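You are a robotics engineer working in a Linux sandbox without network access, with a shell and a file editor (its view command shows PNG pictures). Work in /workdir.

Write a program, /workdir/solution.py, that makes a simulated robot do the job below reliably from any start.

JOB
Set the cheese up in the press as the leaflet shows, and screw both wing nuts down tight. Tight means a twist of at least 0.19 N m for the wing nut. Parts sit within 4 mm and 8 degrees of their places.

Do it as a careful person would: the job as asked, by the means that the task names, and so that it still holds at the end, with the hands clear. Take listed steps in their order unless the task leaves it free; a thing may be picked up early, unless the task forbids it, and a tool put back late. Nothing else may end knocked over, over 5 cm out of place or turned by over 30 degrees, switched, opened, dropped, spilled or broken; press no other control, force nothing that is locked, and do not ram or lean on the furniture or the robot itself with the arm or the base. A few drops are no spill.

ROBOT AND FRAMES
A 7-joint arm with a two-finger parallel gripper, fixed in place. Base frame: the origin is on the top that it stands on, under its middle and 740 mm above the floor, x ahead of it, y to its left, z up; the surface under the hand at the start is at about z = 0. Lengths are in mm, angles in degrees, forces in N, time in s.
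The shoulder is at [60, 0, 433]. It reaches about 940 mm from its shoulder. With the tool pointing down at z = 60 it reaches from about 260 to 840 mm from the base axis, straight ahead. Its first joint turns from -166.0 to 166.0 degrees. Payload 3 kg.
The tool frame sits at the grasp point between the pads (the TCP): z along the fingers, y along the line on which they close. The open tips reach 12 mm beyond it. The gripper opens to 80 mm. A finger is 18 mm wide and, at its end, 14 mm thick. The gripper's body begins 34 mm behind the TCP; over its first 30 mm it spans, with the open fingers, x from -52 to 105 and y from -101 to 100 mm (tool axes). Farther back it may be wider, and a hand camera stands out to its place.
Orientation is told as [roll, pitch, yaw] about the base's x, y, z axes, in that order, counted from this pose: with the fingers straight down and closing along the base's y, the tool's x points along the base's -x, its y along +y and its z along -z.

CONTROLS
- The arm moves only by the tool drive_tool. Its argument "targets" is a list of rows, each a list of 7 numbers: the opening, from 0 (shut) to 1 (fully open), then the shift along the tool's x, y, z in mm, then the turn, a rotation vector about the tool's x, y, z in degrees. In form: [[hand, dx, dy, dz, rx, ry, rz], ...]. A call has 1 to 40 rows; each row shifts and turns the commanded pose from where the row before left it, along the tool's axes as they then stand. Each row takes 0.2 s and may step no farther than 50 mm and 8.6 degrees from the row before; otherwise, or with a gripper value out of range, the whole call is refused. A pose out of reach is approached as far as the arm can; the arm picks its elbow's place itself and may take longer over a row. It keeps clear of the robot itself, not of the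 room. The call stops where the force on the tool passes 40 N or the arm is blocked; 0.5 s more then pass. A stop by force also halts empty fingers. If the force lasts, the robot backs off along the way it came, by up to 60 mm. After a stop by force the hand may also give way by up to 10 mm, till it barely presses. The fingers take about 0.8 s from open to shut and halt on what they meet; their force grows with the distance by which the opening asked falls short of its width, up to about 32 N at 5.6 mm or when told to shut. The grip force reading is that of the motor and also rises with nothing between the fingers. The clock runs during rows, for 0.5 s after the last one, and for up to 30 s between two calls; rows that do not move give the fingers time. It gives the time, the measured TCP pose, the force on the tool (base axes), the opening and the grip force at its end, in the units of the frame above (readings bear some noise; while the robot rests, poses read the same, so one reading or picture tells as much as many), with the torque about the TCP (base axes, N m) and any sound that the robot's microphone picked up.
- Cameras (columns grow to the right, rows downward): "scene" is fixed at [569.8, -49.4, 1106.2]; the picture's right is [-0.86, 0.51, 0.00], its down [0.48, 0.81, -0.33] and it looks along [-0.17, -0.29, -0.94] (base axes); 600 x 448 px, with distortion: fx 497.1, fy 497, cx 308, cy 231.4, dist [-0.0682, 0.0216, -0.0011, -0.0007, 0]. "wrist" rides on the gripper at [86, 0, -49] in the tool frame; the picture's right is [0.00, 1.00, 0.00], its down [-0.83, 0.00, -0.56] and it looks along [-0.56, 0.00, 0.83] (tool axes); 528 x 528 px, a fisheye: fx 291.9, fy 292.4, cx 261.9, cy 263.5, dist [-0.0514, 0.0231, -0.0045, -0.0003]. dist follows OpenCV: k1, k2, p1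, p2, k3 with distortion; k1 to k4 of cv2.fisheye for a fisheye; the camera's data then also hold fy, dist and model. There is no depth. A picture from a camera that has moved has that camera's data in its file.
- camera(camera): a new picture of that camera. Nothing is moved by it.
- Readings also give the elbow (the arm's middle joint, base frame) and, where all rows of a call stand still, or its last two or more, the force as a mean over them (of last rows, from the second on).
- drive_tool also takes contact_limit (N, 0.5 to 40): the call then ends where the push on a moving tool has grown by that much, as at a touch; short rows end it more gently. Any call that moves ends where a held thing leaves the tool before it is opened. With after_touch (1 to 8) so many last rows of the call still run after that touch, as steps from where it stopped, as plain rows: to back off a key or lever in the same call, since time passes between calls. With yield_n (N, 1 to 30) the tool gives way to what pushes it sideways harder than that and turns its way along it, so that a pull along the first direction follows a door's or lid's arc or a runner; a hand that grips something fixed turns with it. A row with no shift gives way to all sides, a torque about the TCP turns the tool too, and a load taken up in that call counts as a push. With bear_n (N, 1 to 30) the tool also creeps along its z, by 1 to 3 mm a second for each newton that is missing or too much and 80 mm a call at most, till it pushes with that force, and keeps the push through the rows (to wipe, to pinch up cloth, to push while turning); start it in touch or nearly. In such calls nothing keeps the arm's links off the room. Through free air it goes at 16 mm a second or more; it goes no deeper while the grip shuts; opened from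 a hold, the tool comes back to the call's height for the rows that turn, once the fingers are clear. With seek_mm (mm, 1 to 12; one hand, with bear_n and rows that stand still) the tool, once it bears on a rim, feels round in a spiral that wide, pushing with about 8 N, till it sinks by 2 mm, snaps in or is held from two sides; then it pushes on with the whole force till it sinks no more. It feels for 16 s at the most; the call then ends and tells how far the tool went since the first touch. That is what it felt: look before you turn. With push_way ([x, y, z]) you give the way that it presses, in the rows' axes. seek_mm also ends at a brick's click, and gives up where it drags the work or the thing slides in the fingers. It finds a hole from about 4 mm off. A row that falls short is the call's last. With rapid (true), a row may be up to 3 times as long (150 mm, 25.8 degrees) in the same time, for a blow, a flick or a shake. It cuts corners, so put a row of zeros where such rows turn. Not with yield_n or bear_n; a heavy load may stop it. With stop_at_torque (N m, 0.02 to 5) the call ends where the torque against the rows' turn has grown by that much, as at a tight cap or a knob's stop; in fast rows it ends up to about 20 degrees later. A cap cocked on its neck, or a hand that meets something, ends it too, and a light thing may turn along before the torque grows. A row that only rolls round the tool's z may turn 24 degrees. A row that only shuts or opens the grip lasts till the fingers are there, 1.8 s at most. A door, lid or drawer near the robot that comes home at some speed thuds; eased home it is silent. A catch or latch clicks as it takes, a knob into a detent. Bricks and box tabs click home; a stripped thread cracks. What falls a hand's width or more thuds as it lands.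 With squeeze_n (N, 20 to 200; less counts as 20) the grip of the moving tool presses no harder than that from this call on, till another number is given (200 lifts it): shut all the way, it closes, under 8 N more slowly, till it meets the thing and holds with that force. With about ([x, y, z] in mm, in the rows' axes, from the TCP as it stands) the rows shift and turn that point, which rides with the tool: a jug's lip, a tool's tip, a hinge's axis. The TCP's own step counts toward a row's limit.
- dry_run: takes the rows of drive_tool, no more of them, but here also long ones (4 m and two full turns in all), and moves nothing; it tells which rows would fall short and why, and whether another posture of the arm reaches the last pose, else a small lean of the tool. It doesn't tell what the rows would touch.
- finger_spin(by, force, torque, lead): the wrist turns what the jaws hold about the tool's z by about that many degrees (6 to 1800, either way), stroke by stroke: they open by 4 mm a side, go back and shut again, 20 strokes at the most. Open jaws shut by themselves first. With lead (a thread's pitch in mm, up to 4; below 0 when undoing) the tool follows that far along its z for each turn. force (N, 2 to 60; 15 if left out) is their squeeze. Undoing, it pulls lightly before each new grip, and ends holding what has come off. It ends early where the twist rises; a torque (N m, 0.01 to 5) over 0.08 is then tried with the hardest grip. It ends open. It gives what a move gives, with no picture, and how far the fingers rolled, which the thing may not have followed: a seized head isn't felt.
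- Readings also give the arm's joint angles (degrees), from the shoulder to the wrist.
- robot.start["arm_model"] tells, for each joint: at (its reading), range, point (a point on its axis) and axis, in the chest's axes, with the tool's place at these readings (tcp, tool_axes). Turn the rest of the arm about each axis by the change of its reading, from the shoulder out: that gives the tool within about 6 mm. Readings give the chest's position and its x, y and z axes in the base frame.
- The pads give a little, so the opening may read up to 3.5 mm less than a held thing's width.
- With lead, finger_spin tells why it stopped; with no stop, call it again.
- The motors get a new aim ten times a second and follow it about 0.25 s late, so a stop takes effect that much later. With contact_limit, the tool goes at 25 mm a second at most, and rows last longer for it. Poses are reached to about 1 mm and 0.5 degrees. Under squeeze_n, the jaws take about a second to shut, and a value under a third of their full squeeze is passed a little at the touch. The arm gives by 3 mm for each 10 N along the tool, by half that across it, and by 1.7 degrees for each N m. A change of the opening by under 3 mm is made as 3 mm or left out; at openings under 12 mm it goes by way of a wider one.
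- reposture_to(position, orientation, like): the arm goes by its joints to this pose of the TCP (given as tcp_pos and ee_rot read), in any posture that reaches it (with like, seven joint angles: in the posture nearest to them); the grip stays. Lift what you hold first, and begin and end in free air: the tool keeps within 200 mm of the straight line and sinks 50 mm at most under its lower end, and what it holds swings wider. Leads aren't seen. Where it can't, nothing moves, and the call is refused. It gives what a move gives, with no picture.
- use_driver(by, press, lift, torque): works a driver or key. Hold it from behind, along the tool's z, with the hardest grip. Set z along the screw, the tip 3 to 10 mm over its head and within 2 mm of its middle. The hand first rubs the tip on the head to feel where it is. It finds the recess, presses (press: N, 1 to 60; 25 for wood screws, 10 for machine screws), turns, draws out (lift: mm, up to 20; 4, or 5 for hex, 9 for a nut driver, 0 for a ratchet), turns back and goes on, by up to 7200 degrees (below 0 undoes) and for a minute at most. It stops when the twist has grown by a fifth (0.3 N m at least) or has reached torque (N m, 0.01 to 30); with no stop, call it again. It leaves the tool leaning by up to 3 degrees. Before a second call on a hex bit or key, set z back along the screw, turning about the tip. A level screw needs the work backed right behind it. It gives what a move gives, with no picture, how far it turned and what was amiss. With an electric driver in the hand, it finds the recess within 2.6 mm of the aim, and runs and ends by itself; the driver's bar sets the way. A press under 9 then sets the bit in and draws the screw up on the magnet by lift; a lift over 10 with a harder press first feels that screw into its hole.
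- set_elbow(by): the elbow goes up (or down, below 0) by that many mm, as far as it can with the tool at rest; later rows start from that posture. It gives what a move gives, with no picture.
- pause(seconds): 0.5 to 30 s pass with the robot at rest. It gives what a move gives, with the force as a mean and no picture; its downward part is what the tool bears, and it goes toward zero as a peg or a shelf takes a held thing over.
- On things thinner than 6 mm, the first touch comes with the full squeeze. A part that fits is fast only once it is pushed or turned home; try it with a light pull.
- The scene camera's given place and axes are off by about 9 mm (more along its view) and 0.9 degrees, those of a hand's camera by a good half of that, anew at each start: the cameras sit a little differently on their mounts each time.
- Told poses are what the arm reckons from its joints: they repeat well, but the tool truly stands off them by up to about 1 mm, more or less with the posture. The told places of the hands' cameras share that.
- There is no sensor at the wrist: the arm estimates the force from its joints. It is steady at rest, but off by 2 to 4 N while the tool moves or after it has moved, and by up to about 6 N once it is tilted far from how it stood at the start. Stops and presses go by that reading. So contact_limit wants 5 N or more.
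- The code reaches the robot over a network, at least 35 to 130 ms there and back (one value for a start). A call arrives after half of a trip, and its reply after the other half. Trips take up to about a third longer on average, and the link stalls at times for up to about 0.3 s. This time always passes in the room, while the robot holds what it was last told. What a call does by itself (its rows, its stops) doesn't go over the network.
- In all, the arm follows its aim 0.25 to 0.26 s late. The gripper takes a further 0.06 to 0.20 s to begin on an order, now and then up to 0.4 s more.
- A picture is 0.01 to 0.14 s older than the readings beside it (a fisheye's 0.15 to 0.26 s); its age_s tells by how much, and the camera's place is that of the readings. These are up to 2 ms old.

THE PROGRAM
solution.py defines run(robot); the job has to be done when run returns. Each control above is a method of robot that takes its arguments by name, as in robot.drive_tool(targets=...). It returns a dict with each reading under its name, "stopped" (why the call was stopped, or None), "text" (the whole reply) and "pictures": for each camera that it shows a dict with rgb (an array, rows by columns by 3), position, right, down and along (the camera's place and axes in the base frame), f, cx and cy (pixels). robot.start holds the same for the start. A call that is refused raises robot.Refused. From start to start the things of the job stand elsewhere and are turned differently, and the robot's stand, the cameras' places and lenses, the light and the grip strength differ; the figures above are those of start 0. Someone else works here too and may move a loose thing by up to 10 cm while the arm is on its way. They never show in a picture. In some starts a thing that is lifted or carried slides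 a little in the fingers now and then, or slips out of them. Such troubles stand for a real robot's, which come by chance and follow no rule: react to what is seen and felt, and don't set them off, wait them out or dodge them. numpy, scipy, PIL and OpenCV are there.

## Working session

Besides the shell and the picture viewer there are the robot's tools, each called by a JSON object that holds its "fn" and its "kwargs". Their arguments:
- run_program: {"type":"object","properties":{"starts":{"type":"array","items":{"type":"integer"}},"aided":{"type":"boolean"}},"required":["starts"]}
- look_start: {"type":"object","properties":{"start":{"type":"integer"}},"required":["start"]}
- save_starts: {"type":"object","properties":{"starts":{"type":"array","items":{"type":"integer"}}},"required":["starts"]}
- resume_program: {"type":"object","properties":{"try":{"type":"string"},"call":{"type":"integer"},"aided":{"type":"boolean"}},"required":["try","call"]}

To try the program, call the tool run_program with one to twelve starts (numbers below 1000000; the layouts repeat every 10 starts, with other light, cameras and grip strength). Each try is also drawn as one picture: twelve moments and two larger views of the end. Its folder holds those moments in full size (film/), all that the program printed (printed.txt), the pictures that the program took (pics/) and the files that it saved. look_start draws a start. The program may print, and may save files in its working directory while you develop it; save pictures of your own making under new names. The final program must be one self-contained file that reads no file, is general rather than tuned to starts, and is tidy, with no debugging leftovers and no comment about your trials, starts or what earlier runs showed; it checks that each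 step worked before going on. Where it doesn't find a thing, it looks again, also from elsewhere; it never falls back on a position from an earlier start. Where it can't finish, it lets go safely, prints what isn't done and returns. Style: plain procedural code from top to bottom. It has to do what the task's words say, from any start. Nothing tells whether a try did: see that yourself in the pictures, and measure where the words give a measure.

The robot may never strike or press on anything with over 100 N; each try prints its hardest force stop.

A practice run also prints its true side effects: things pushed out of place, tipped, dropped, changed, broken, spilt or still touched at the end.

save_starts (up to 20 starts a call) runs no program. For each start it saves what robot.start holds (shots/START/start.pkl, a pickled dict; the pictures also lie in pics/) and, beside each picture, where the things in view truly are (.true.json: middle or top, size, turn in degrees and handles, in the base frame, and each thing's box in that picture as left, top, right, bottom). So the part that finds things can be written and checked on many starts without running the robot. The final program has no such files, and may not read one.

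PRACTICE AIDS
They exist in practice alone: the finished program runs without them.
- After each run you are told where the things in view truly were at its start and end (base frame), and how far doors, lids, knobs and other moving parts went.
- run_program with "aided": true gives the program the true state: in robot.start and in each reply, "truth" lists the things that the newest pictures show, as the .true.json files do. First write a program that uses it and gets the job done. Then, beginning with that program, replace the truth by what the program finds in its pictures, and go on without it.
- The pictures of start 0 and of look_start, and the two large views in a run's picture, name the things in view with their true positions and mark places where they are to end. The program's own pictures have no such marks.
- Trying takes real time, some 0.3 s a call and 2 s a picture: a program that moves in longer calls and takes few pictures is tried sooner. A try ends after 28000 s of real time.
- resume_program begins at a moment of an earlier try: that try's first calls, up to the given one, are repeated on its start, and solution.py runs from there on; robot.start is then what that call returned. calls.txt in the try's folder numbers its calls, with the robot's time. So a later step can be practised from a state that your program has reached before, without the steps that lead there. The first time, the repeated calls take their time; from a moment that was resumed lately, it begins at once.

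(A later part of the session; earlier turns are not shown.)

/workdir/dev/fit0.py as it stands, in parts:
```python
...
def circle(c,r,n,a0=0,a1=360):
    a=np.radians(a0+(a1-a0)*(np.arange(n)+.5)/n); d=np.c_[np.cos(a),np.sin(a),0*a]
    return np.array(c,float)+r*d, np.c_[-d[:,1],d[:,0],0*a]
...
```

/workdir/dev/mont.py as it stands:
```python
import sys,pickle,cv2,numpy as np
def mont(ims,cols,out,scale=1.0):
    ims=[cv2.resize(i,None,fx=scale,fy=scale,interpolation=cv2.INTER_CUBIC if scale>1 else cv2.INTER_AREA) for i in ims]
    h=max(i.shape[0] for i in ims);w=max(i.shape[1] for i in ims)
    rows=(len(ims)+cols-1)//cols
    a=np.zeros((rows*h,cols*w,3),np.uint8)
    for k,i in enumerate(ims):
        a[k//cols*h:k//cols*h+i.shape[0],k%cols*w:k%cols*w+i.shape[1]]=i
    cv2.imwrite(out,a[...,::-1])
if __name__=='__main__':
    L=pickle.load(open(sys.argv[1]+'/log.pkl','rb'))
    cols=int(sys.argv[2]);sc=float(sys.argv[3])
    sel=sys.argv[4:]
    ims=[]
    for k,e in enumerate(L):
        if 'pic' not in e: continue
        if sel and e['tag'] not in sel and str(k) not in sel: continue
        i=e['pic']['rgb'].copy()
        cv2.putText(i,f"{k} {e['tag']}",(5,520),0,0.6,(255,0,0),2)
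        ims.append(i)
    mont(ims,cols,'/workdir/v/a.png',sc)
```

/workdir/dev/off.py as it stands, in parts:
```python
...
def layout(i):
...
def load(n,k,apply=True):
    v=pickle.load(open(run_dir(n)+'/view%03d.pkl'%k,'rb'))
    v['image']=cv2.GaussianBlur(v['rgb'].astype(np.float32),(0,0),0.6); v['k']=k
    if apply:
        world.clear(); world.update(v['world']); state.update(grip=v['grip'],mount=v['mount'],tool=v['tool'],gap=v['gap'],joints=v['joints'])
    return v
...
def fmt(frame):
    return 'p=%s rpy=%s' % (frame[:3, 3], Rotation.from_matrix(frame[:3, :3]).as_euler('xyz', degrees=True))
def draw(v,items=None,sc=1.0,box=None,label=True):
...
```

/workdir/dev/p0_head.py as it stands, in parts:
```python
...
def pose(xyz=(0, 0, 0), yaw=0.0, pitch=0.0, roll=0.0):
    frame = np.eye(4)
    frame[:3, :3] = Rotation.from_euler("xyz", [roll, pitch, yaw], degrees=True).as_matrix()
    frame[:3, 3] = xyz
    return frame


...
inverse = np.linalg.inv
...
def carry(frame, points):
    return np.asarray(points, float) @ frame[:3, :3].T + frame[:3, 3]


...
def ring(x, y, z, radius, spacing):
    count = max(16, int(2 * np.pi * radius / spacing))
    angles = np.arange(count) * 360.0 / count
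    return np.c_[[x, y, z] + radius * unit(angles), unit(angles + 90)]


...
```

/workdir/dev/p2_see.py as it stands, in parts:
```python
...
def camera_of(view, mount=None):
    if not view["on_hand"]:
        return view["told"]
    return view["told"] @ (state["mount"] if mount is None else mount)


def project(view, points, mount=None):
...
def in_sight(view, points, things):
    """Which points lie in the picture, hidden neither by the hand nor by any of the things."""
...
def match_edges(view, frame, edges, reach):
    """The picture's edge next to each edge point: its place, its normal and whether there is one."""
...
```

```bash
cd /workdir/dev; cat p2_see.py; cat devhook.py; cat e3.py; cat off.py
```

```text
# ---------------------------------------------------------------- seeing

def look(camera="wrist"):
    """Take a picture with the arm at rest."""
    if camera == "wrist":
        note(state["robot"].pause(seconds=0.5))
    view = dict(state["robot"].camera(camera=camera)["pictures"][camera])
    view["told"] = np.eye(4)
    view["told"][:3] = np.array([view["right"], view["down"], view["along"], view["position"]], float).T
    view["image"] = cv2.GaussianBlur(view["rgb"].astype(np.float32), (0, 0), 0.6)
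    view.update(on_hand=camera == "wrist", tool=state["tool"], gap=state["gap"])
    return view


def camera_of(view, mount=None):
    if not view["on_hand"]:
        return view["told"]
    return view["told"] @ (state["mount"] if mount is None else mount)


def project(view, points, mount=None):
    camera = camera_of(view, mount)
    x, y, z = np.moveaxis((points - camera[:3, 3]) @ camera[:3, :3], -1, 0)
    k = view["dist"]
    if view["model"] == "fisheye":
        r = np.hypot(x, y) + 1e-9
        angle = np.minimum(np.arctan2(r, z), 1.5)
        scale = angle * np.polyval([k[3], k[2], k[1], k[0], 1], angle ** 2) / r
        u, v = x * scale, y * scale
    else:
        x, y = (np.clip(c / np.maximum(z, 1), -1.2, 1.2) for c in (x, y))
        r = x * x + y * y
        scale = np.polyval([k[4], k[1], k[0], 1], r)
        u = x * scale + 2 * k[2] * x * y + k[3] * (r + 2 * x * x)
        v = y * scale + 2 * k[3] * x * y + k[2] * (r + 2 * y * y)
    return np.stack([view["f"] * u + view["cx"], view["fy"] * v + view["cy"]], -1)


def sample(image, pixels):
    pixels = pixels.astype(np.float32)
    return cv2.remap(image, pixels[..., 0], pixels[..., 1], cv2.INTER_LINEAR)


def blocked(points, eye, boxes, tubes, shrink=0.4):
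    """Which of the sight lines from the points to the eye pass through these solids."""
    ray = eye - points + 1e-9
    hit = np.zeros(points.shape[:-1], bool)
    for x, y, a, b, z0, z1 in boxes:
        low, high = np.array([x - a, y - b, z0]) + shrink, np.array([x + a, y + b, z1]) - shrink
        t0, t1 = (low - points) / ray, (high - points) / ray
        hit |= np.maximum(np.minimum(t0, t1).max(-1), 0) < np.minimum(np.maximum(t0, t1).min(-1), 1)
    for x, y, inner, outer, z0, z1 in tubes:
        t0, t1 = ((z - points[..., 2]) / ray[..., 2] for z in (z0 + shrink, z1 - shrink))
        first, last = np.maximum(np.minimum(t0, t1), 0), np.minimum(np.maximum(t0, t1), 1)
        flat, way = points[..., :2] - (x, y), ray[..., :2]
        nearest = np.clip(-(flat * way).sum(-1) / (way * way).sum(-1), first, last)
        near, r0, r1 = (np.linalg.norm(flat + t[..., None] * way, axis=-1) for t in (nearest, first, last))
        hit |= (first < last) & (near < outer - shrink) & (np.maximum(r0, r1) > inner + shrink)
    return hit


def in_sight(view, points, things):
    """Which points lie in the picture, hidden neither by the hand nor by any of the things."""
    pixels = project(view, points)
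    size = np.array(view["rgb"].shape[1::-1])
    seen = ((pixels > 4) & (pixels < size - 5)).all(-1)
    eye = camera_of(view)[:3, 3]
    solids = [(frame, BOXES.get(kind_of(name), []), TUBES.get(kind_of(name), []))
              for name, frame in things.items() if name != "leaflet"]
    if view["on_hand"]:
        seen &= np.linalg.norm(pixels - (view["cx"], view["cy"]), axis=-1) < 284
        half = view["gap"] / 2
        hand = [(0, 0, 25, 105, -110, -31)]
        for side in (-1, 1):
            hand += [(0, side * (half + 7), 11, 8, -12, 14), (0, side * (half + 16), 13, 15, -36, -8)]
        solids.append((view["tool"], hand, []))
    for frame, boxes, tubes in solids:
        back = inverse(frame)
        seen &= ~blocked(carry(back, points), carry(back, eye), boxes, tubes)
    return seen


WING = [(9.5, 4), (17, 7), (26, 18), (24.5, 25), (17.5, 27), (8, 14)]


def outline(kind, eye):
    """The edges of a thing that stand out when seen from eye: points, each with its direction."""
    edges = []

    def rim(x, y, z, radius, facing, spacing):
        """facing: 1 keeps the half toward the eye, -1 the other half, 0 all of it."""
        edge = ring(x, y, z, radius, spacing)
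        outward = (edge[:, :2] - (x, y)) / radius
        edges.append(edge[facing * ((eye[:2] - edge[:, :2]) * outward).sum(1) >= 0])

    def flanks(x, y, radius, z0, z1, spacing):
        reach = np.linalg.norm(eye[:2] - (x, y))
        if reach > 1.5 * radius:
            for side in (-1, 1):
                foot = (x, y, 0) + radius * unit(heading(eye[:2] - (x, y))
                                                 + side * np.degrees(np.arccos(radius / reach)))
                edges.append(segment(foot + (0, 0, z0), foot + (0, 0, z1), spacing))

    if kind in ("press", "bar", "board"):
        _, _, a, b, _, top = BOXES[kind][0]
        edge = rectangle(0, 0, a, b, top, 6 if kind == "press" else 3)
        outward = np.c_[edge[:, 4], -edge[:, 3]]
        edge[((eye[:2] - edge[:, :2]) * outward).sum(1) > 0, 2] = 0
        edges.append(edge)
    if kind == "press":
        for x in (-ROD_X, ROD_X):
            flanks(x, 0, 5, 60, ROD_TOP - 4, 6)
            rim(x, 0, ROD_TOP - 0.7, 4.8, -1, 1.5)
    elif kind == "bar":
        for x in (-ROD_X, ROD_X):
            rim(x, 0, 24, 6, 0, 1)
    elif kind in ("pan", "mould", "spring"):
        _, _, inner, outer, _, top = TUBES[kind][0]
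        spacing = outer / 15
        rim(0, 0, top, outer, -1, spacing)
        rim(0, 0, top, inner, 0 if kind == "spring" else 1, spacing)
        rim(0, 0, 0, 60 if kind == "mould" else outer, 1, spacing)
        flanks(0, 0, outer, 0, top, spacing)
    elif kind == "follower":
        rim(0, 0, 60, 18, 0, 2)
        rim(0, 0, 16, 47, 0, 3)
        rim(0, 0, 0, 47, 1, 3)
        flanks(0, 0, 18, 18, 58, 3)
    elif kind == "nut":
        rim(0, 0, 0, 10.5, 1, 1.5)
        rim(0, 0, 14, 8.5, -1, 1.5)
        for side, face in itertools.product((-1, 1), (-1.75, 1.75)):
            for (x0, z0), (x1, z1) in zip(WING, WING[1:]):
                edges.append(segment((side * x0, face, z0), (side * x1, face, z1), 2))
    return np.vstack(edges)


def visible_edges(name, frame, view):
    edges = outline(kind_of(name), carry(inverse(frame), camera_of(view)[:3, 3]))
    things = {**world, name: frame}
    if state["grip"] and state["grip"][0] != name:
        things[state["grip"][0]] = view["tool"] @ state["grip"][1]
    return edges[in_sight(view, carry(frame, edges[:, :3]), things)]


def edge_profiles(view, frame, edges, offsets):
    """Where the edges fall in the picture, their normals, and the contrast at offsets along those."""
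    pixels = project(view, carry(frame, edges[:, :3]))
    along = project(view, carry(frame, edges[:, :3] + 0.2 * edges[:, 3:])) - pixels
    along /= np.linalg.norm(along, axis=1)[:, None] + 1e-9
    normal = np.c_[-along[:, 1], along[:, 0]]
    spots = pixels[:, None] + offsets[:, None] * normal[:, None]
    step = sum(sign * sample(view["image"], spots + (sign * 0.5 * normal + aside * along)[:, None])
               for sign in (-1, 1) for aside in (-1, 0, 1))
    return pixels, normal, np.linalg.norm(step, axis=2) / 3


def match_edges(view, frame, edges, reach):
    """The picture's edge next to each edge point: its place, its normal and whether there is one."""
    offsets = np.arange(-reach - 0.5, reach + 0.6, 0.5)
    pixels, normal, contrast = edge_profiles(view, frame, edges, offsets)
    peak = (contrast[:, 1:-1] >= contrast[:, :-2]) & (contrast[:, 1:-1] > contrast[:, 2:])
    best = np.argmax(peak * contrast[:, 1:-1] * np.exp(-0.5 * (offsets[1:-1] / reach) ** 2), axis=1)
    rows = np.arange(len(edges))
    before, top, after = (contrast[rows, best + i] for i in range(3))
    offset = offsets[best + 1] + 0.25 * np.clip((before - after) / (before - 2 * top + after - 1e-9), -1, 1)
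    return pixels + offset[:, None] * normal, normal, peak[rows, best] & (top > 6)


def nudge(change):
    frame = np.eye(4)
    frame[:3, :3] = cv2.Rodrigues(np.radians(change[3:]))[0]
    frame[:3, 3] = change[:3]
    return frame


# How far (x, y, z, and turns about them) a pose may be expected to lie from its first guess.
STANDING = (20, 20, 0, 0, 0, 10)
STACKED = (20, 20, 10, 5, 5, 10)


def fit(name, guess, views, spread=STANDING, reaches=(5, 3, 2, 1.5), calibrate=False):
    """Fit a thing's outline to the pictures. Returns its pose and the share of edge points that agree.

    With calibrate, the wrist camera's place on its mount is fitted too.
    """
    spread = np.r_[spread, np.array([8, 8, 8, 1, 1, 1]) * calibrate]
    first_mount = state["mount"]
    change = np.zeros(12)
    share = 0.0
    for reach in reaches:
        frame = guess @ nudge(spread[:6] * change[:6])
        matches, count = [], 0
        for view in views:
            edges = visible_edges(name, frame, view)
            count += len(edges)
            if len(edges):
                spots, normal, found = match_edges(view, frame, edges, reach)
                matches.append((view, edges[found, :3], spots[found], normal[found]))
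        if sum(len(match[1]) for match in matches) < 10:
            return guess, 0.0

        def misfit(values):
            frame = guess @ nudge(spread[:6] * values[:6])
            mount = first_mount @ nudge(spread[6:] * values[6:])
            return np.concatenate([((project(view, carry(frame, points), mount) - spots) * normal).sum(1)
                                   for view, points, spots, normal in matches] + [0.5 * values])

        result = least_squares(misfit, change, loss="cauchy", f_scale=max(0.4, reach / 4), max_nfev=25)
        change = result.x
        state["mount"] = first_mount @ nudge(spread[6:] * change[6:])
        share = (abs(result.fun[:-12]) < 0.8).sum() / count
    return guess @ nudge(spread[:6] * change[:6]), share



import pickle as _pk, time as _time, os as _os
np.set_printoptions(precision=2, suppress=True, linewidth=200)
LOG = []
_look = look
def look(camera="wrist", tag=""):
    import inspect
    v = _look(camera)
    e = {k: x for k, x in v.items() if k != 'image'}
    e.update(tag=tag or inspect.stack()[1].function, world=dict(world), grip=state['grip'], mount=state['mount'], t=state.get('t'), joints=state['joints'])
    v['k'] = len(LOG)
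    LOG.append(e)
    _pk.dump(e, open('view%03d.pkl' % v['k'], 'wb'))
    return v
_note = note
def note(reply):
    state['t'] = reply['t']; state['reply'] = reply
    if reply.get('truth'): state['truth'] = reply['truth']
    if 'sound' in reply['text'] or 'heard' in reply['text']: print('   SOUND', [l for l in reply['text'].split('\n') if 'sound' in l or 'heard' in l])
    return _note(reply)
def show(tag):
    r = state['reply']
    print(f"{tag}: t={r['t']} p={r['tcp_pos']} rot={r['ee_rot']} F={r['contact_force']} T={r['torque']} gap={r['finger_gap']} gf={r['grip_force']} q={r['joint angles']}", (r['stopped'] or '')[:60])
def fmt(frame):
    return 'p=%s rpy=%s' % (frame[:3, 3], Rotation.from_matrix(frame[:3, :3]).as_euler('xyz', degrees=True))
def checkpoint(tag):
    _pk.dump((dict(world), {k: v for k, v in state.items() if k not in ('robot', 'reply')}), open('cp_%s.pkl' % tag, 'wb'))
    print('CHECKPOINT', tag, 't', state['t'])
def restore(robot, path):
    w, s = _pk.load(open(path, 'rb'))
    world.clear(); world.update(w); state.clear(); state.update(s); state['robot'] = robot
    if 'tcp_pos' in robot.start: note(robot.start)
NAMES={'press base':'press','whey pan':'pan','cheese mould':'mould','wooden follower':'follower','press bar':'bar','press spring':'spring','wing nut':'nut','peg board':'board','leaflet':'leaflet'}
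def truth_world(things):
    W={}
    for o in things:
        n=NAMES.get(o['name'])
        if not n: continue
        if n in('spring','nut'):
            n=n+(' 2' if n+' 1' in W else ' 1')
        W[n]=pose([o['centre'][0],o['centre'][1],o['foot_top_z'][0]],o['yaw'])
    return W
def truth(*names):
    t = state['robot'].camera(camera='scene').get('truth') or []
    for o in t:
        if not names or any(n in o['name'] for n in names): print('   TRUTH', o['name'], o['centre'], o['yaw'], o['tilt'], o['foot_top_z'])

def run(robot):
    begin(robot)
    world.update(truth_world(robot.start['truth']))
    P = world['press']; c = P[:3, 3]; ax = heading(P[:3, 0]); ax = from_shoulder(c)[1] + wrap(ax - from_shoulder(c)[1], 180)
    views = []
    for yaw, z, dx, dy in ((-90, 265, 60, -30), (0, 300, 60, 50), (90, 265, -60, 30), (170, 265, -60, -30)):
        q = posture_for(hand_pose(carry(pose([c[0], c[1], 0], ax), [dx, dy, z]), ax + yaw)); travel(q); show('cal'); print('   asked', q)
        views.append(look())
    world['press'], s = fit('press', P, views, reaches=(12, 8, 5, 3, 2, 1.5), calibrate=True)
    print('press', fmt(world['press']), s, 'mount', fmt(state['mount']))
    c = world['press'][:3, 3]; ax = ax + wrap(heading(world['press'][:3, 0]) - ax, 180)
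    for name, r, top, rest in (('pan', 67.2, 16, DECK), ('mould', 51, 76, DECK + PAN_FLOOR)):
        p = world[name][:3, 3]; d, b = from_shoulder(p)
        travel(posture_for(hand_pose(polar(min(d, 730), b, top + 150), b)))
        world[name], s = fit(name, world[name], [look()]); print(name, fmt(world[name]), s)
        p = world[name][:3, 3]
        yaw = b + 20
        G = hand_pose(p + r * unit(yaw + 90) + [0, 0, top], yaw)
        print('clear', clearance(posture_for(G), 24, ignore=[name]))
        set_opening(26)
        travel(posture_for(raised(G, 50))); move_exactly(raised(G, 25)); show('above'); look()
        move(G, 10); show('at'); set_opening(0); show('shut')
        state['grip'] = (name, inverse(state['tool']) @ world.pop(name))
        move(raised(G, 60), 10); show('lifted')
        v = look()
        f, s = fit(name, v['tool'] @ state['grip'][1], [v], STACKED); print('in hand', fmt(f), s, 'expected', fmt(v['tool'] @ state['grip'][1]))
        G = hand_pose(c + r * unit(ax + 90) + [0, 0, rest + top], ax)
        print('clear', clearance(posture_for(G), 24, ignore=[name]))
        travel(posture_for(raised(G, 60))); move_exactly(raised(G, 30)); show('over'); v = look()
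        f, s = fit(name, v['tool'] @ state['grip'][1], [v], STACKED); print('in hand', fmt(f), s, 'expected', fmt(v['tool'] @ state['grip'][1]))
        truth('pan', 'mould')
        print(feel_to(raised(G, -4), 1.5)); show('down')
        set_opening(22); show('open')
        world[name] = pose([c[0], c[1], rest]); state['grip'] = None
        move(raised(G, 50), 10)
        set_opening(80)
        travel(posture_for(hand_pose([c[0], c[1], 255], ax + 90)))
        v = look(); f, s = fit(name, world[name], [v], STACKED); print('placed', fmt(f), s)
        f, s = fit('press', world['press'], [v]); print('press', fmt(f), s)
        truth('pan', 'mould', 'base')
        set_opening(80)
        checkpoint(name)

    name = 'follower'
    p = world[name][:3, 3]; d, b = from_shoulder(p)
    travel(posture_for(hand_pose(polar(d - 110, b, 190), b, 20)))
    world[name], s = fit(name, world[name], [look()]); print(name, fmt(world[name]), s)
    p = world[name][:3, 3]; d, b = from_shoulder(p)
    for lean in (25, 30, 35, 40):
        for back in (0, 5):
            G = hand_pose(p + [0, 0, 48], b, lean) @ pose([0, 0, -back]); q = posture_for(G)
            print(lean, back, q, None if q is None else clearance(q, 60, ignore=[name]))
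    checkpoint('foll')
"""offline helpers"""
import pickle,json,glob,sys,time
import numpy as np
np.set_printoptions(precision=2,suppress=True,linewidth=200)
for f in sorted(glob.glob('/workdir/dev/p[0-9]_*.py')):
    exec(compile(open(f).read(),f,'exec'))
from mont import mont
NAMES={'press base':'press','whey pan':'pan','cheese mould':'mould','wooden follower':'follower','press bar':'bar','press spring':'spring','wing nut':'nut','peg board':'board','leaflet':'leaflet'}
def truth_world(things):
    W={}
    for o in things:
        n=NAMES.get(o['name'])
        if not n: continue
        if n in('spring','nut'):
            n=n+(' 2' if n+' 1' in W else ' 1')
        W[n]=pose([o['centre'][0],o['centre'][1],o['foot_top_z'][0]],o['yaw'])
    return W
def layout(i):
    W={}
    for k in (i%10,i%10+10):
        for c in ('wrist','scene'):
            w=truth_world(json.load(open(f'/workdir/shots/{k}/pics/000_{c}.true.json'))['things'])
            if c=='scene' or True:
                for n in w:
                    if c=='scene' or n.split()[0] not in('spring','nut'): W[n]=w[n]
    return W
class Fake:
    def __init__(s,i): s.start=pickle.load(open(f'/workdir/shots/{i}/start.pkl','rb'))
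def setup(i):
    begin(Fake(i)); world.update(layout(i))
def run_dir(n): return sorted(glob.glob('/workdir/runs/%03d_*'%n))[0] if isinstance(n,int) else n
def load(n,k,apply=True):
    v=pickle.load(open(run_dir(n)+'/view%03d.pkl'%k,'rb'))
    v['image']=cv2.GaussianBlur(v['rgb'].astype(np.float32),(0,0),0.6); v['k']=k
    if apply:
        world.clear(); world.update(v['world']); state.update(grip=v['grip'],mount=v['mount'],tool=v['tool'],gap=v['gap'],joints=v['joints'])
    return v
def nviews(n): return len(glob.glob(run_dir(n)+'/view*.pkl'))
def fmt(frame):
    return 'p=%s rpy=%s' % (frame[:3, 3], Rotation.from_matrix(frame[:3, :3]).as_euler('xyz', degrees=True))
def draw(v,items=None,sc=1.0,box=None,label=True):
    im=cv2.resize(v['rgb'],None,fx=sc,fy=sc,interpolation=cv2.INTER_CUBIC)
    if items is None:
        items={n:f for n,f in world.items() if n not in('stand','leaflet')}
        if state.get('grip'): items[state['grip'][0]]=v['tool']@state['grip'][1]
    for n,f in items.items():
        e=visible_edges(n,f,v)
        for u in project(v,carry(f,e[:,:3])):
            cv2.circle(im,tuple(int(a) for a in ((u+.5)*sc-.5)*16),12,(0,255,0),-1,cv2.LINE_AA,4)
    if box: im=im[int(box[1]*sc):int(box[3]*sc),int(box[0]*sc):int(box[2]*sc)].copy()
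    if label: cv2.putText(im,f"{v['k']} {v['tag']}",(5,im.shape[0]-8),0,0.6,(255,0,0),2)
    return im
def sheet(n,ks,cols=3,sc=1.0,box=None,overlay=True):
    ims=[]
    for k in ks:
        v=load(n,k); ims.append(draw(v,None if overlay else {},sc,box))
    mont(ims,cols,'/workdir/v/a.png')
if 'arm' not in state: begin(Fake(0))
```

```bash
cd /workdir; ls runs runs/006_start7; tail -15 runs/006_start7/calls.txt; cat runs/006_start7/printed.txt | tail -40; cat shots/0/pics/000_scene.true.json | head -c 5000
```

```text
runs:
002_start1
003_start9
004_start9
005_start7
006_start7

runs/006_start7:
calls.txt
cp_foll.pkl
cp_mould.pkl
cp_pan.pkl
film
film.png
pics
printed.txt
solution.py
view000.pkl
view001.pkl
view002.pkl
view003.pkl
view004.pkl
view005.pkl
view006.pkl
view007.pkl
view008.pkl
view009.pkl
view010.pkl
view011.pkl
view012.pkl
view013.pkl
view014.pkl
72 91.6 s camera
73 91.8 s camera
74 96.3 s drive_tool
75 97.5 s drive_tool
76 99.2 s drive_tool
77 100.6 s drive_tool
78 101.8 s reposture_to
79 104.8 s reposture_to
80 106.0 s pause
81 106.1 s camera
82 106.3 s camera
83 107.2 s drive_tool
84 110.4 s reposture_to
85 111.5 s pause
86 111.6 s camera
True
down: t=54.1 p=[540.0, -11.5, 49.0] rot=[-0.7, -0.1, 2.2] F=[1.6, -1.2, 0.4] T=[-0.14, 0.24, -0.04] gap=3.6 gf=40.0 q=[0.5, 39.0, -1.3, 134.0, 1.1, 6.9, -3.8] stopped in row 21: the force on the tool changed by as much 
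open: t=55.1 p=[539.8, -10.7, 48.7] rot=[0.3, 0.0, 2.2] F=[0.8, 0.5, -1.8] T=[-0.03, 0.07, -0.1] gap=21.6 gf=0.0 q=[-1.3, 39.0, 0.2, 134.0, 1.4, 7.1, -4.7] 
placed p=[542.88 -82.53  40.31] rpy=[ 5.08 -9.43  0.95] 0.4636363636363636
press p=[542.32 -78.4    0.  ] rpy=[   0.     0.  -177.5] 0.7601626016260162
   TRUTH press base [541.0, -78.0, 110.0] -178.0 0 [0.0, 220.0]
   TRUTH whey pan [543.0, -76.0, 42.0] 149.0 0 [32.0, 52.0]
   TRUTH cheese mould [683.0, 132.0, 43.0] -170.0 0 [0.0, 85.0]
CHECKPOINT pan t 65.0
mould p=[684.   131.76   0.  ] rpy=[   0.      0.   -170.05] 0.8047337278106509
clear 109.00001558351153
above: t=76.0 p=[657.9, 174.8, 100.9] rot=[-0.1, 0.1, 31.6] F=[-0.4, -0.8, 0.4] T=[0.05, -0.06, 0.05] gap=26.2 gf=0.1 q=[16.0, 43.6, 0.3, 107.6, -0.6, 28.9, -14.9] 
at: t=78.5 p=[657.1, 174.9, 76.1] rot=[-0.2, -0.3, 32.1] F=[0.6, -1.2, -0.1] T=[-0.03, -0.05, 0.16] gap=26.2 gf=0.2 q=[16.0, 46.9, 0.4, 106.5, -0.9, 26.3, -15.1] 
shut: t=79.7 p=[657.1, 174.6, 76.2] rot=[-0.2, -0.3, 32.2] F=[1.5, -2.1, -0.2] T=[0.09, -0.11, 0.13] gap=4.6 gf=39.8 q=[15.9, 46.9, 0.4, 106.5, -0.9, 26.3, -15.2] 
lifted: t=81.5 p=[656.9, 175.4, 136.8] rot=[0.5, 0.0, 31.7] F=[1.7, 0.2, -4.6] T=[0.1, 0.13, 0.02] gap=4.6 gf=39.9 q=[15.3, 38.8, 1.0, 109.4, -0.4, 31.9, -15.2] 
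in hand p=[682.73 133.66  59.77] rpy=[  -0.45   -0.05 -170.54] 0.8396946564885496 expected p=[682.52 132.77  59.59] rpy=[  -0.53   -0.54 -170.64]
clear 25.623606165849765
over: t=90.3 p=[539.7, -26.9, 137.3] rot=[-0.1, -0.3, 2.3] F=[1.5, -0.7, -4.9] T=[0.3, -0.05, 0.0] gap=4.6 gf=40.0 q=[-3.3, 23.9, 0.1, 139.6, -0.4, 16.2, -5.1] 
in hand p=[542.55 -76.36  60.11] rpy=[ -0.27   0.09 161.  ] 0.6842105263157895 expected p=[541.66 -77.31  61.01] rpy=[ -0.09  -0.04 160.06]
   TRUTH whey pan [543.0, -76.0, 42.0] 149.0 0 [32.0, 52.0]
   TRUTH cheese mould [542.0, -77.0, 103.0] 161.0 0 [60.0, 146.0]
True
down: t=96.3 p=[540.0, -27.1, 112.3] rot=[-0.4, 0.0, 2.2] F=[-0.3, 0.0, -2.2] T=[0.27, -0.24, -0.04] gap=4.6 gf=39.4 q=[-2.8, 28.1, -0.4, 138.2, -0.9, 13.6, -4.5] stopped in row 20: the force on the tool changed by as much 
open: t=97.5 p=[540.0, -27.3, 112.3] rot=[0.1, 0.0, 2.2] F=[1.2, -0.2, -0.3] T=[0.13, -0.02, 0.02] gap=21.6 gf=0.1 q=[-3.7, 28.1, 0.4, 138.2, -0.4, 13.8, -5.3] 
placed p=[539.97 -82.51  64.04] rpy=[8.14 1.56 0.44] 0.19387755102040816
press p=[542.01 -78.22   0.  ] rpy=[   0.      0.   -177.56] 0.7511111111111111
   TRUTH press base [541.0, -78.0, 110.0] -178.0 0 [0.0, 220.0]
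   TRUTH whey pan [543.0, -76.0, 42.0] 149.0 0 [32.0, 52.0]
   TRUTH cheese mould [542.0, -77.0, 78.0] 161.0 0 [36.0, 121.0]
CHECKPOINT mould t 107.2
follower p=[898.42 143.54   0.  ] rpy=[  0.     0.   176.04] 0.6231884057971014
25 0 None None
25 5 None None
30 0 [ 9.71 89.66  0.   37.99  0.   22.36  0.01] 34.693617350291056
30 5 [ 9.71 86.59  0.   43.13  0.   20.29  0.01] 39.0237911481152
35 0 [ 9.71 87.98  0.   43.86  0.   13.17  0.01] 25.01856526025015
35 5 [ 9.71 85.54  0.   47.91  0.   11.55  0.01] 29.113707294473038
40 0 [ 9.71 88.28  0.   46.18  0.    5.54  0.01] 15.357850320312956
40 5 [ 9.71 85.97  0.   50.06  0.    3.97  0.01] 19.188331369049912
CHECKPOINT foll t 111.5
{"time_s": 0.0, "things": [{"name": "press base", "centre": [350.0, -434.0, 110.0], "size": [260.0, 170.0, 220.0], "yaw": 138.0, "tilt": 0, "foot_top_z": [0.0, 220.0], "box": [247, 161, 367, 255]}, {"name": "whey pan", "centre": [513.0, -597.0, 10.0], "size": [136.0, 136.0, 20.0], "yaw": 135.0, "tilt": 0, "foot_top_z": [0.0, 20.0], "box": [189, 162, 246, 216]}, {"name": "cheese mould", "centre": [595.0, -418.0, 43.0], "size": [120.0, 120.0, 85.0], "yaw": 157.0, "tilt": 0, "foot_top_z": [0.0, 85.0], "box": [191, 234, 247, 292]}, {"name": "wooden follower", "centre": [725.0, -504.0, 30.0], "size": [94.0, 94.0, 60.0], "yaw": 139.0, "tilt": 0, "foot_top_z": [0.0, 60.0], "box": [135, 242, 176, 282]}, {"name": "press bar", "centre": [54.0, -272.0, 12.0], "size": [250.0, 42.0, 24.0], "yaw": 149.0, "tilt": 0, "foot_top_z": [0.0, 24.0], "box": [395, 196, 502, 218]}, {"name": "press spring", "centre": [266.0, -186.0, 28.0], "size": [24.0, 23.0, 36.0], "yaw": 127.0, "tilt": 0, "foot_top_z": [10.0, 46.0], "box": [389, 272, 402, 285]}, {"name": "press spring", "centre": [217.0, -123.0, 28.0], "size": [24.0,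 23.0, 36.0], "yaw": 127.0, "tilt": 0, "foot_top_z": [10.0, 46.0], "box": [422, 284, 437, 299]}, {"name": "wing nut", "centre": [320.0, -151.0, 24.0], "size": [52.0, 21.0, 27.0], "yaw": 127.0, "tilt": 0, "foot_top_z": [10.0, 37.0], "box": [373, 298, 395, 311]}, {"name": "wing nut", "centre": [266.0, -79.0, 24.0], "size": [52.0, 21.0, 27.0], "yaw": 127.0, "tilt": 0, "foot_top_z": [10.0, 37.0], "box": [411, 313, 434, 326]}, {"name": "peg board", "centre": [265.0, -136.0, 10.0], "size": [170.0, 120.0, 20.0], "yaw": 127.0, "tilt": 0, "foot_top_z": [0.0, 20.0], "box": [363, 262, 450, 338]}, {"name": "leaflet", "centre": [327.0, -760.0, 133.0], "size": [420.0, 193.0, 265.0], "yaw": 129.0, "tilt": 0, "foot_top_z": [0.0, 265.0], "box": [163, -4, 329, 164]}]}
```

View /workdir/start0/pics/000_scene.png

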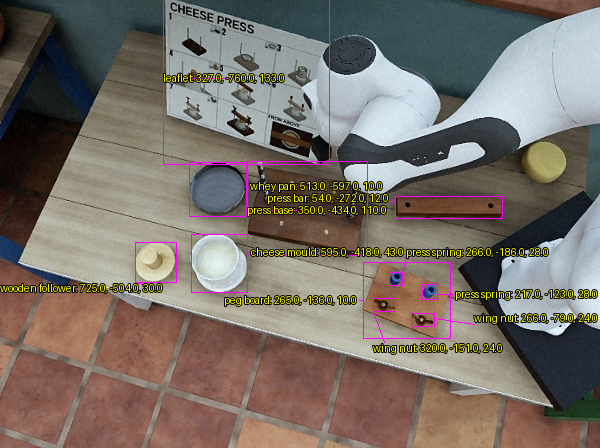

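```bash
cd /workdir/dev; python3 - <<'E'
from off import *
ims=[]
for k,box in ((14,(150,120,370,340)),(9,(150,150,370,370)),(13,(130,130,400,400)),(11,(180,180,450,450))):
    v=load(6,k); print(k,v['tag'],fmt(v['tool']))
    im=draw(v,{},1.0); ims.append(im)
mont(ims,2,'/workdir/v/a.png')
E
```

```text
14 run p=[790.5 125.  190. ] rpy=[ 179.9   20.1 -170.4]
9 run p=[683.1 132.2 225.8] rpy=[-179.9    0.1 -168. ]
13 run p=[542.1 -78.2 255.3] rpy=[179.9   0.2 -87.9]
11 run p=[656.9 175.3 136.4] rpy=[ 179.5    0.  -148.4]
```

View /workdir/v/a.png

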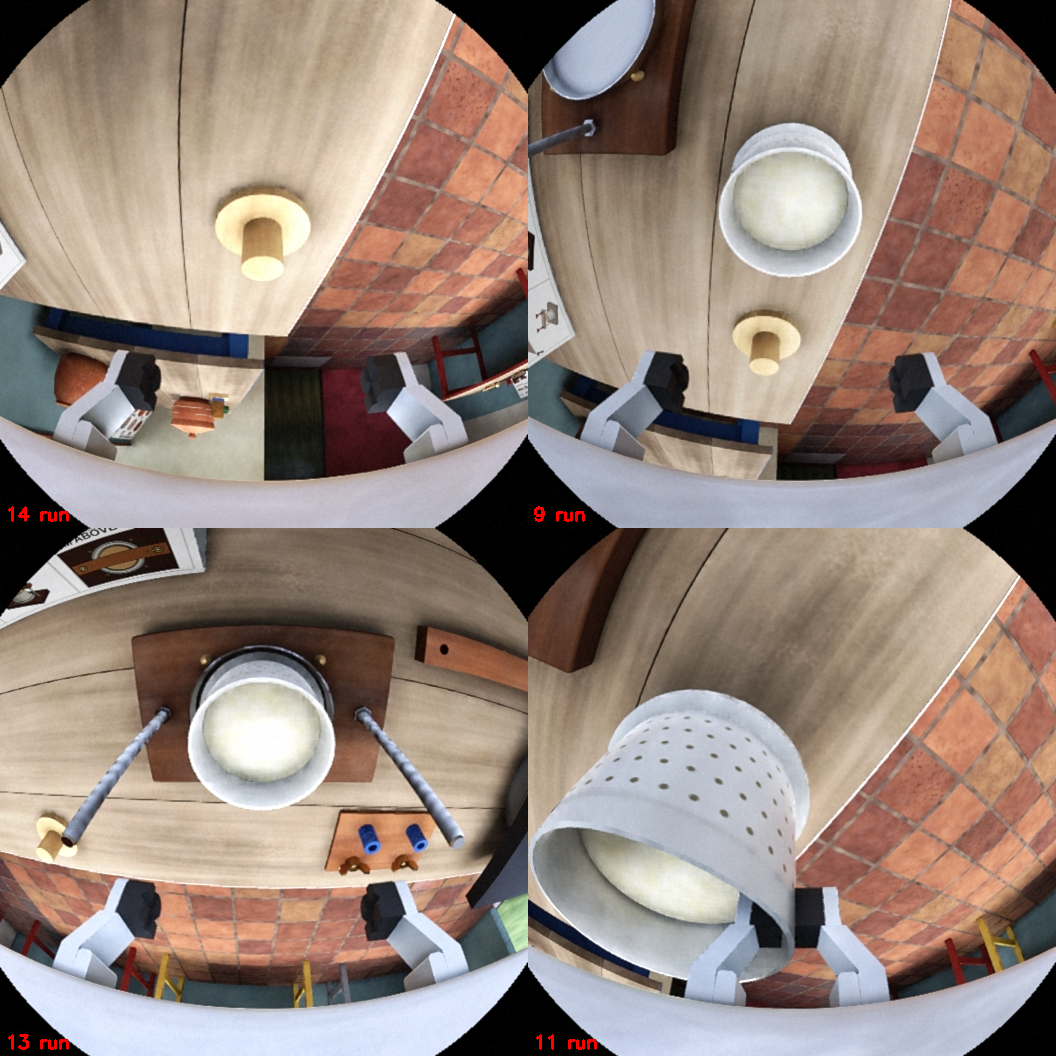

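```bash
cd /workdir/dev; cat > rings.py <<'E'
from off import *
def ringfit(obs, r, z, facing, fixz=False, reach=(3,2,1.5), name=None):
    """obs: list of (view, frame). fit r,z"""
    p=np.array([r,z],float)
    for R in reach:
        M=[]
        for v,f in obs:
            e=ring(0,0,p[1],p[0],2)
            eye=carry(inverse(f),camera_of(v)[:3,3])
            out=e[:,:2]/p[0]
            e=e[facing*((eye[:2]-e[:,:2])*out).sum(1)>=0]
            e=e[in_sight(v,carry(f,e[:,:3]),{} if name is None else {name:f})]
            s,n,ok=match_edges(v,f,e,R)
            M.append((v,f,e[ok,:2]/p[0],s[ok],n[ok]))
        def res(q):
            return np.concatenate([((project(v,carry(f,np.c_[u*q[0],np.full(len(u),z if fixz else q[1])]))-s)*n).sum(1) for v,f,u,s,n in M]+[[0.01*(q[1]-z)]])
        o=least_squares(res,p,loss='cauchy',f_scale=.5); p=o.x
    return p,(abs(o.fun)<.7).mean(),len(o.fun)
def zoom(v,items,box,sc,edges=None):
    im=cv2.resize(v['rgb'],None,fx=sc,fy=sc,interpolation=cv2.INTER_CUBIC)
    for f,e in edges:
        for u in project(v,carry(f,e[:,:3])):
            cv2.circle(im,tuple(int(a) for a in ((u+.5)*sc-.5)*16),14,(255,0,0),-1,cv2.LINE_AA,4)
    return im[int(box[1]*sc):int(box[3]*sc),int(box[0]*sc):int(box[2]*sc)].copy()
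E
python3 - <<'E'
from rings import *
v9=load(6,9); v13=load(6,13); v14=load(6,14); v11=load(6,11)
f9=pose([683.5,132,0]); f13=pose([542,-77,36]); 
ims=[]
ims.append(zoom(v9,{},(170,110,350,290),4,[(f9,ring(0,0,85,53,8)),(f9,ring(0,0,85,50,8)),(f9,ring(0,0,0,60,8)),(f9,ring(0,0,48,50,8))]))
ims.append(zoom(v13,{},(170,110,350,290),4,[(f13,ring(0,0,85,53,8)),(f13,ring(0,0,85,50,8)),(f13,ring(0,0,0,60,8)),(f13,ring(0,0,48,50,8))]))
f=pose([898.4,143.5,0])
E=[(f,ring(0,0,0,47,6)),(f,ring(0,0,16,47,6)),(f,ring(0,0,16,18,6)),(f,ring(0,0,60,18,6))]
ims.append(zoom(v14,{},(200,170,320,290),6,E))
ims.append(zoom(v9,{},(180,280,300,400),6,E))
mont(ims,2,'/workdir/v/a.png')
print(layout(7)['follower'][:3,3])
E
```

```text
[899. 144.   0.]
```

View /workdir/v/a.png

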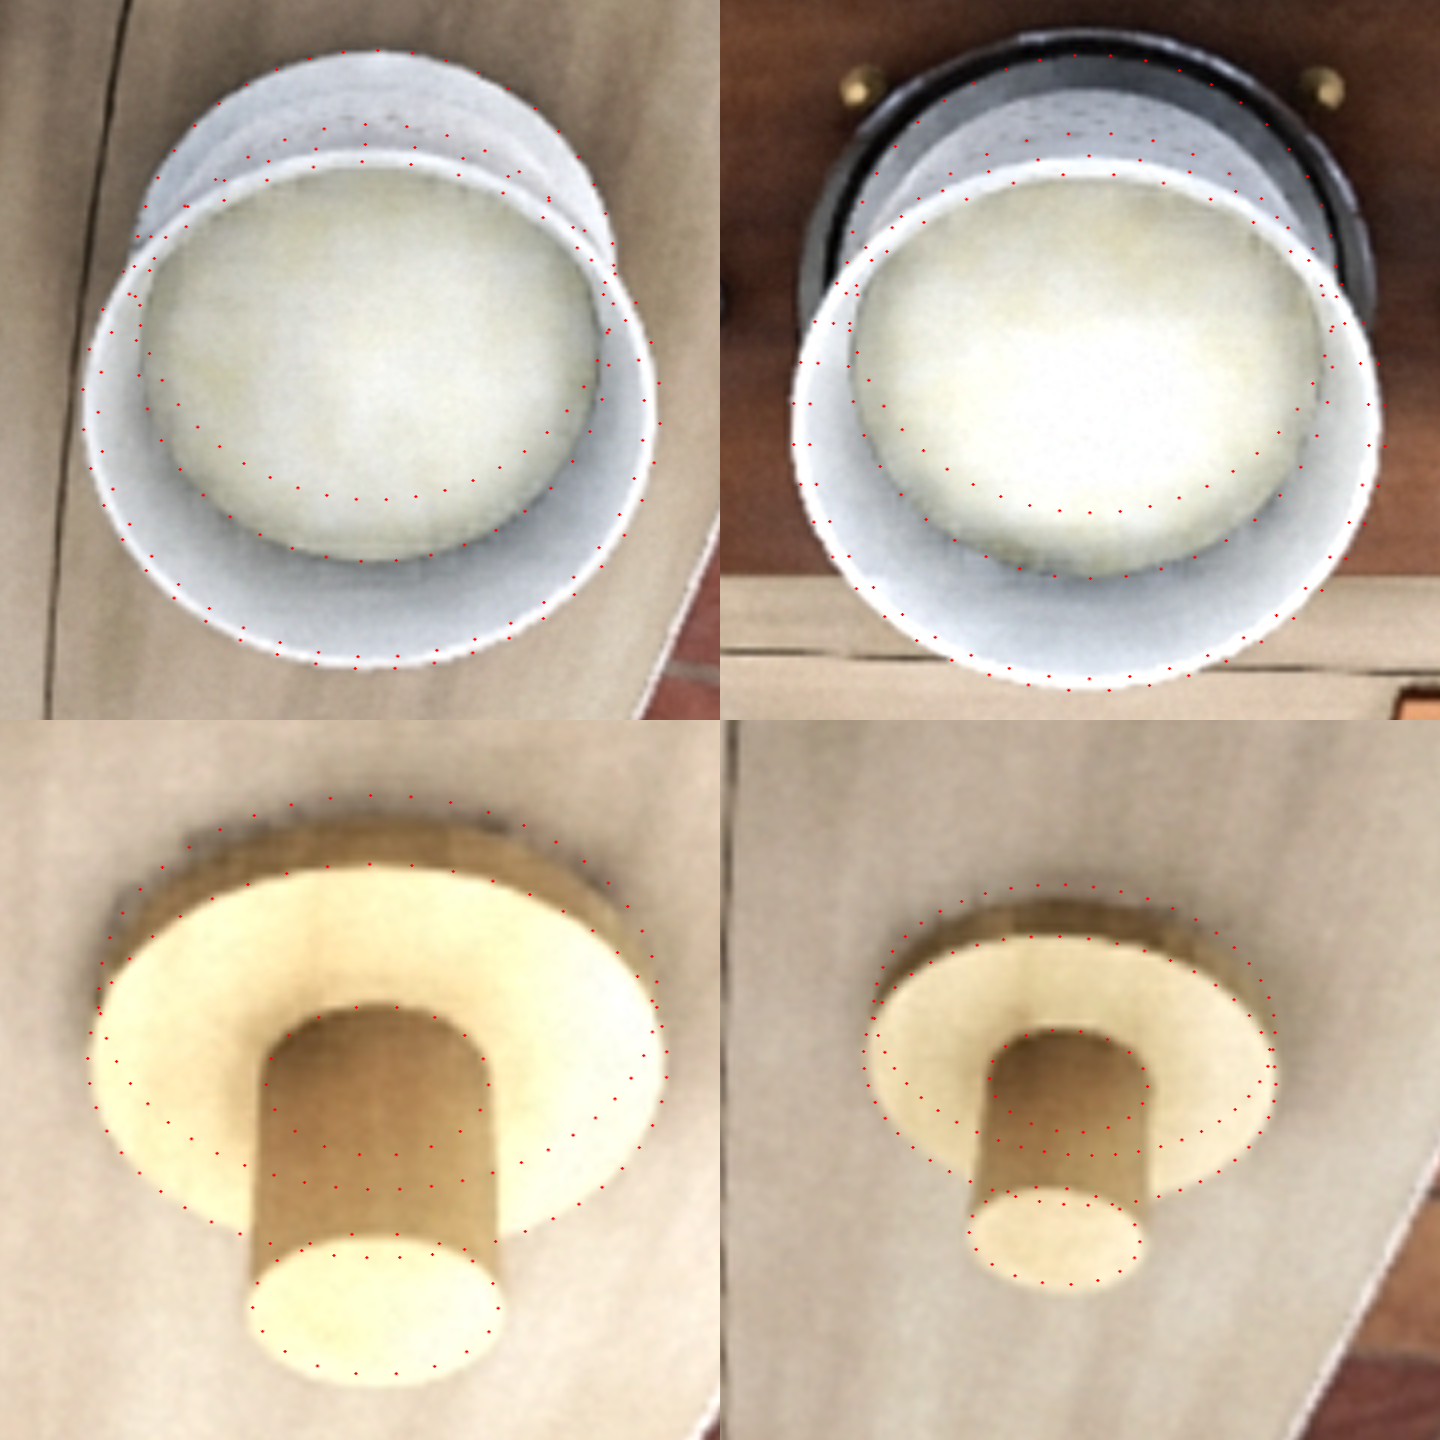

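```bash
cd /workdir/dev; python3 - <<'E'
from rings import *
v9=load(6,9); v13=load(6,13); v14=load(6,14); v11=load(6,11)
f9=pose([683.5,132,0]); f13=pose([542,-77,36]); f=pose([898.4,143.5,0])
print('mould outer',ringfit([(v9,f9),(v13,f13)],53,85,-1), ringfit([(v9,f9),(v13,f13)],53,85,-1,True))
print('mould inner',ringfit([(v9,f9),(v13,f13)],50,85,1,True))
print('flange',ringfit([(v9,f9)],60,0,1,True))
print('curd',ringfit([(v9,f9),(v13,f13)],49.5,48,-1))
o=[(v14,f),(v9,f)]
print('disc top',ringfit(o,47,16,0))
print('disc low',ringfit(o,47,4,1), ringfit(o,47,4,1,True))
print('knob base',ringfit(o,18,16,1,True))
print('knob top',ringfit(o,18.5,60,0),ringfit(o,18.5,60,1,True),ringfit(o,18.5,60,-1,True))
E
```

```text
mould outer (array([52.45, 85.53]), np.float64(0.7391304347826086), 230) (array([52.74, 85.  ]), np.float64(0.7186147186147186), 231)
mould inner (array([49.41, 85.  ]), np.float64(0.6666666666666666), 99)
flange (array([59.51,  0.  ]), np.float64(1.0), 51)
curd (array([48.11, 49.49]), np.float64(0.6732673267326733), 202)
disc top (array([46.58, 15.73]), np.float64(0.947565543071161), 267)
disc low (array([44.89,  1.32]), np.float64(0.6470588235294118), 102) (array([46.88,  4.  ]), np.float64(0.5904761904761905), 105)
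knob base (array([18.55, 16.  ]), np.float64(1.0), 57)
knob top (array([18.82, 61.42]), np.float64(0.9411764705882353), 119) (array([17.6, 60. ]), np.float64(0.9622641509433962), 53) (array([20.05, 60.  ]), np.float64(0.6), 65)
```

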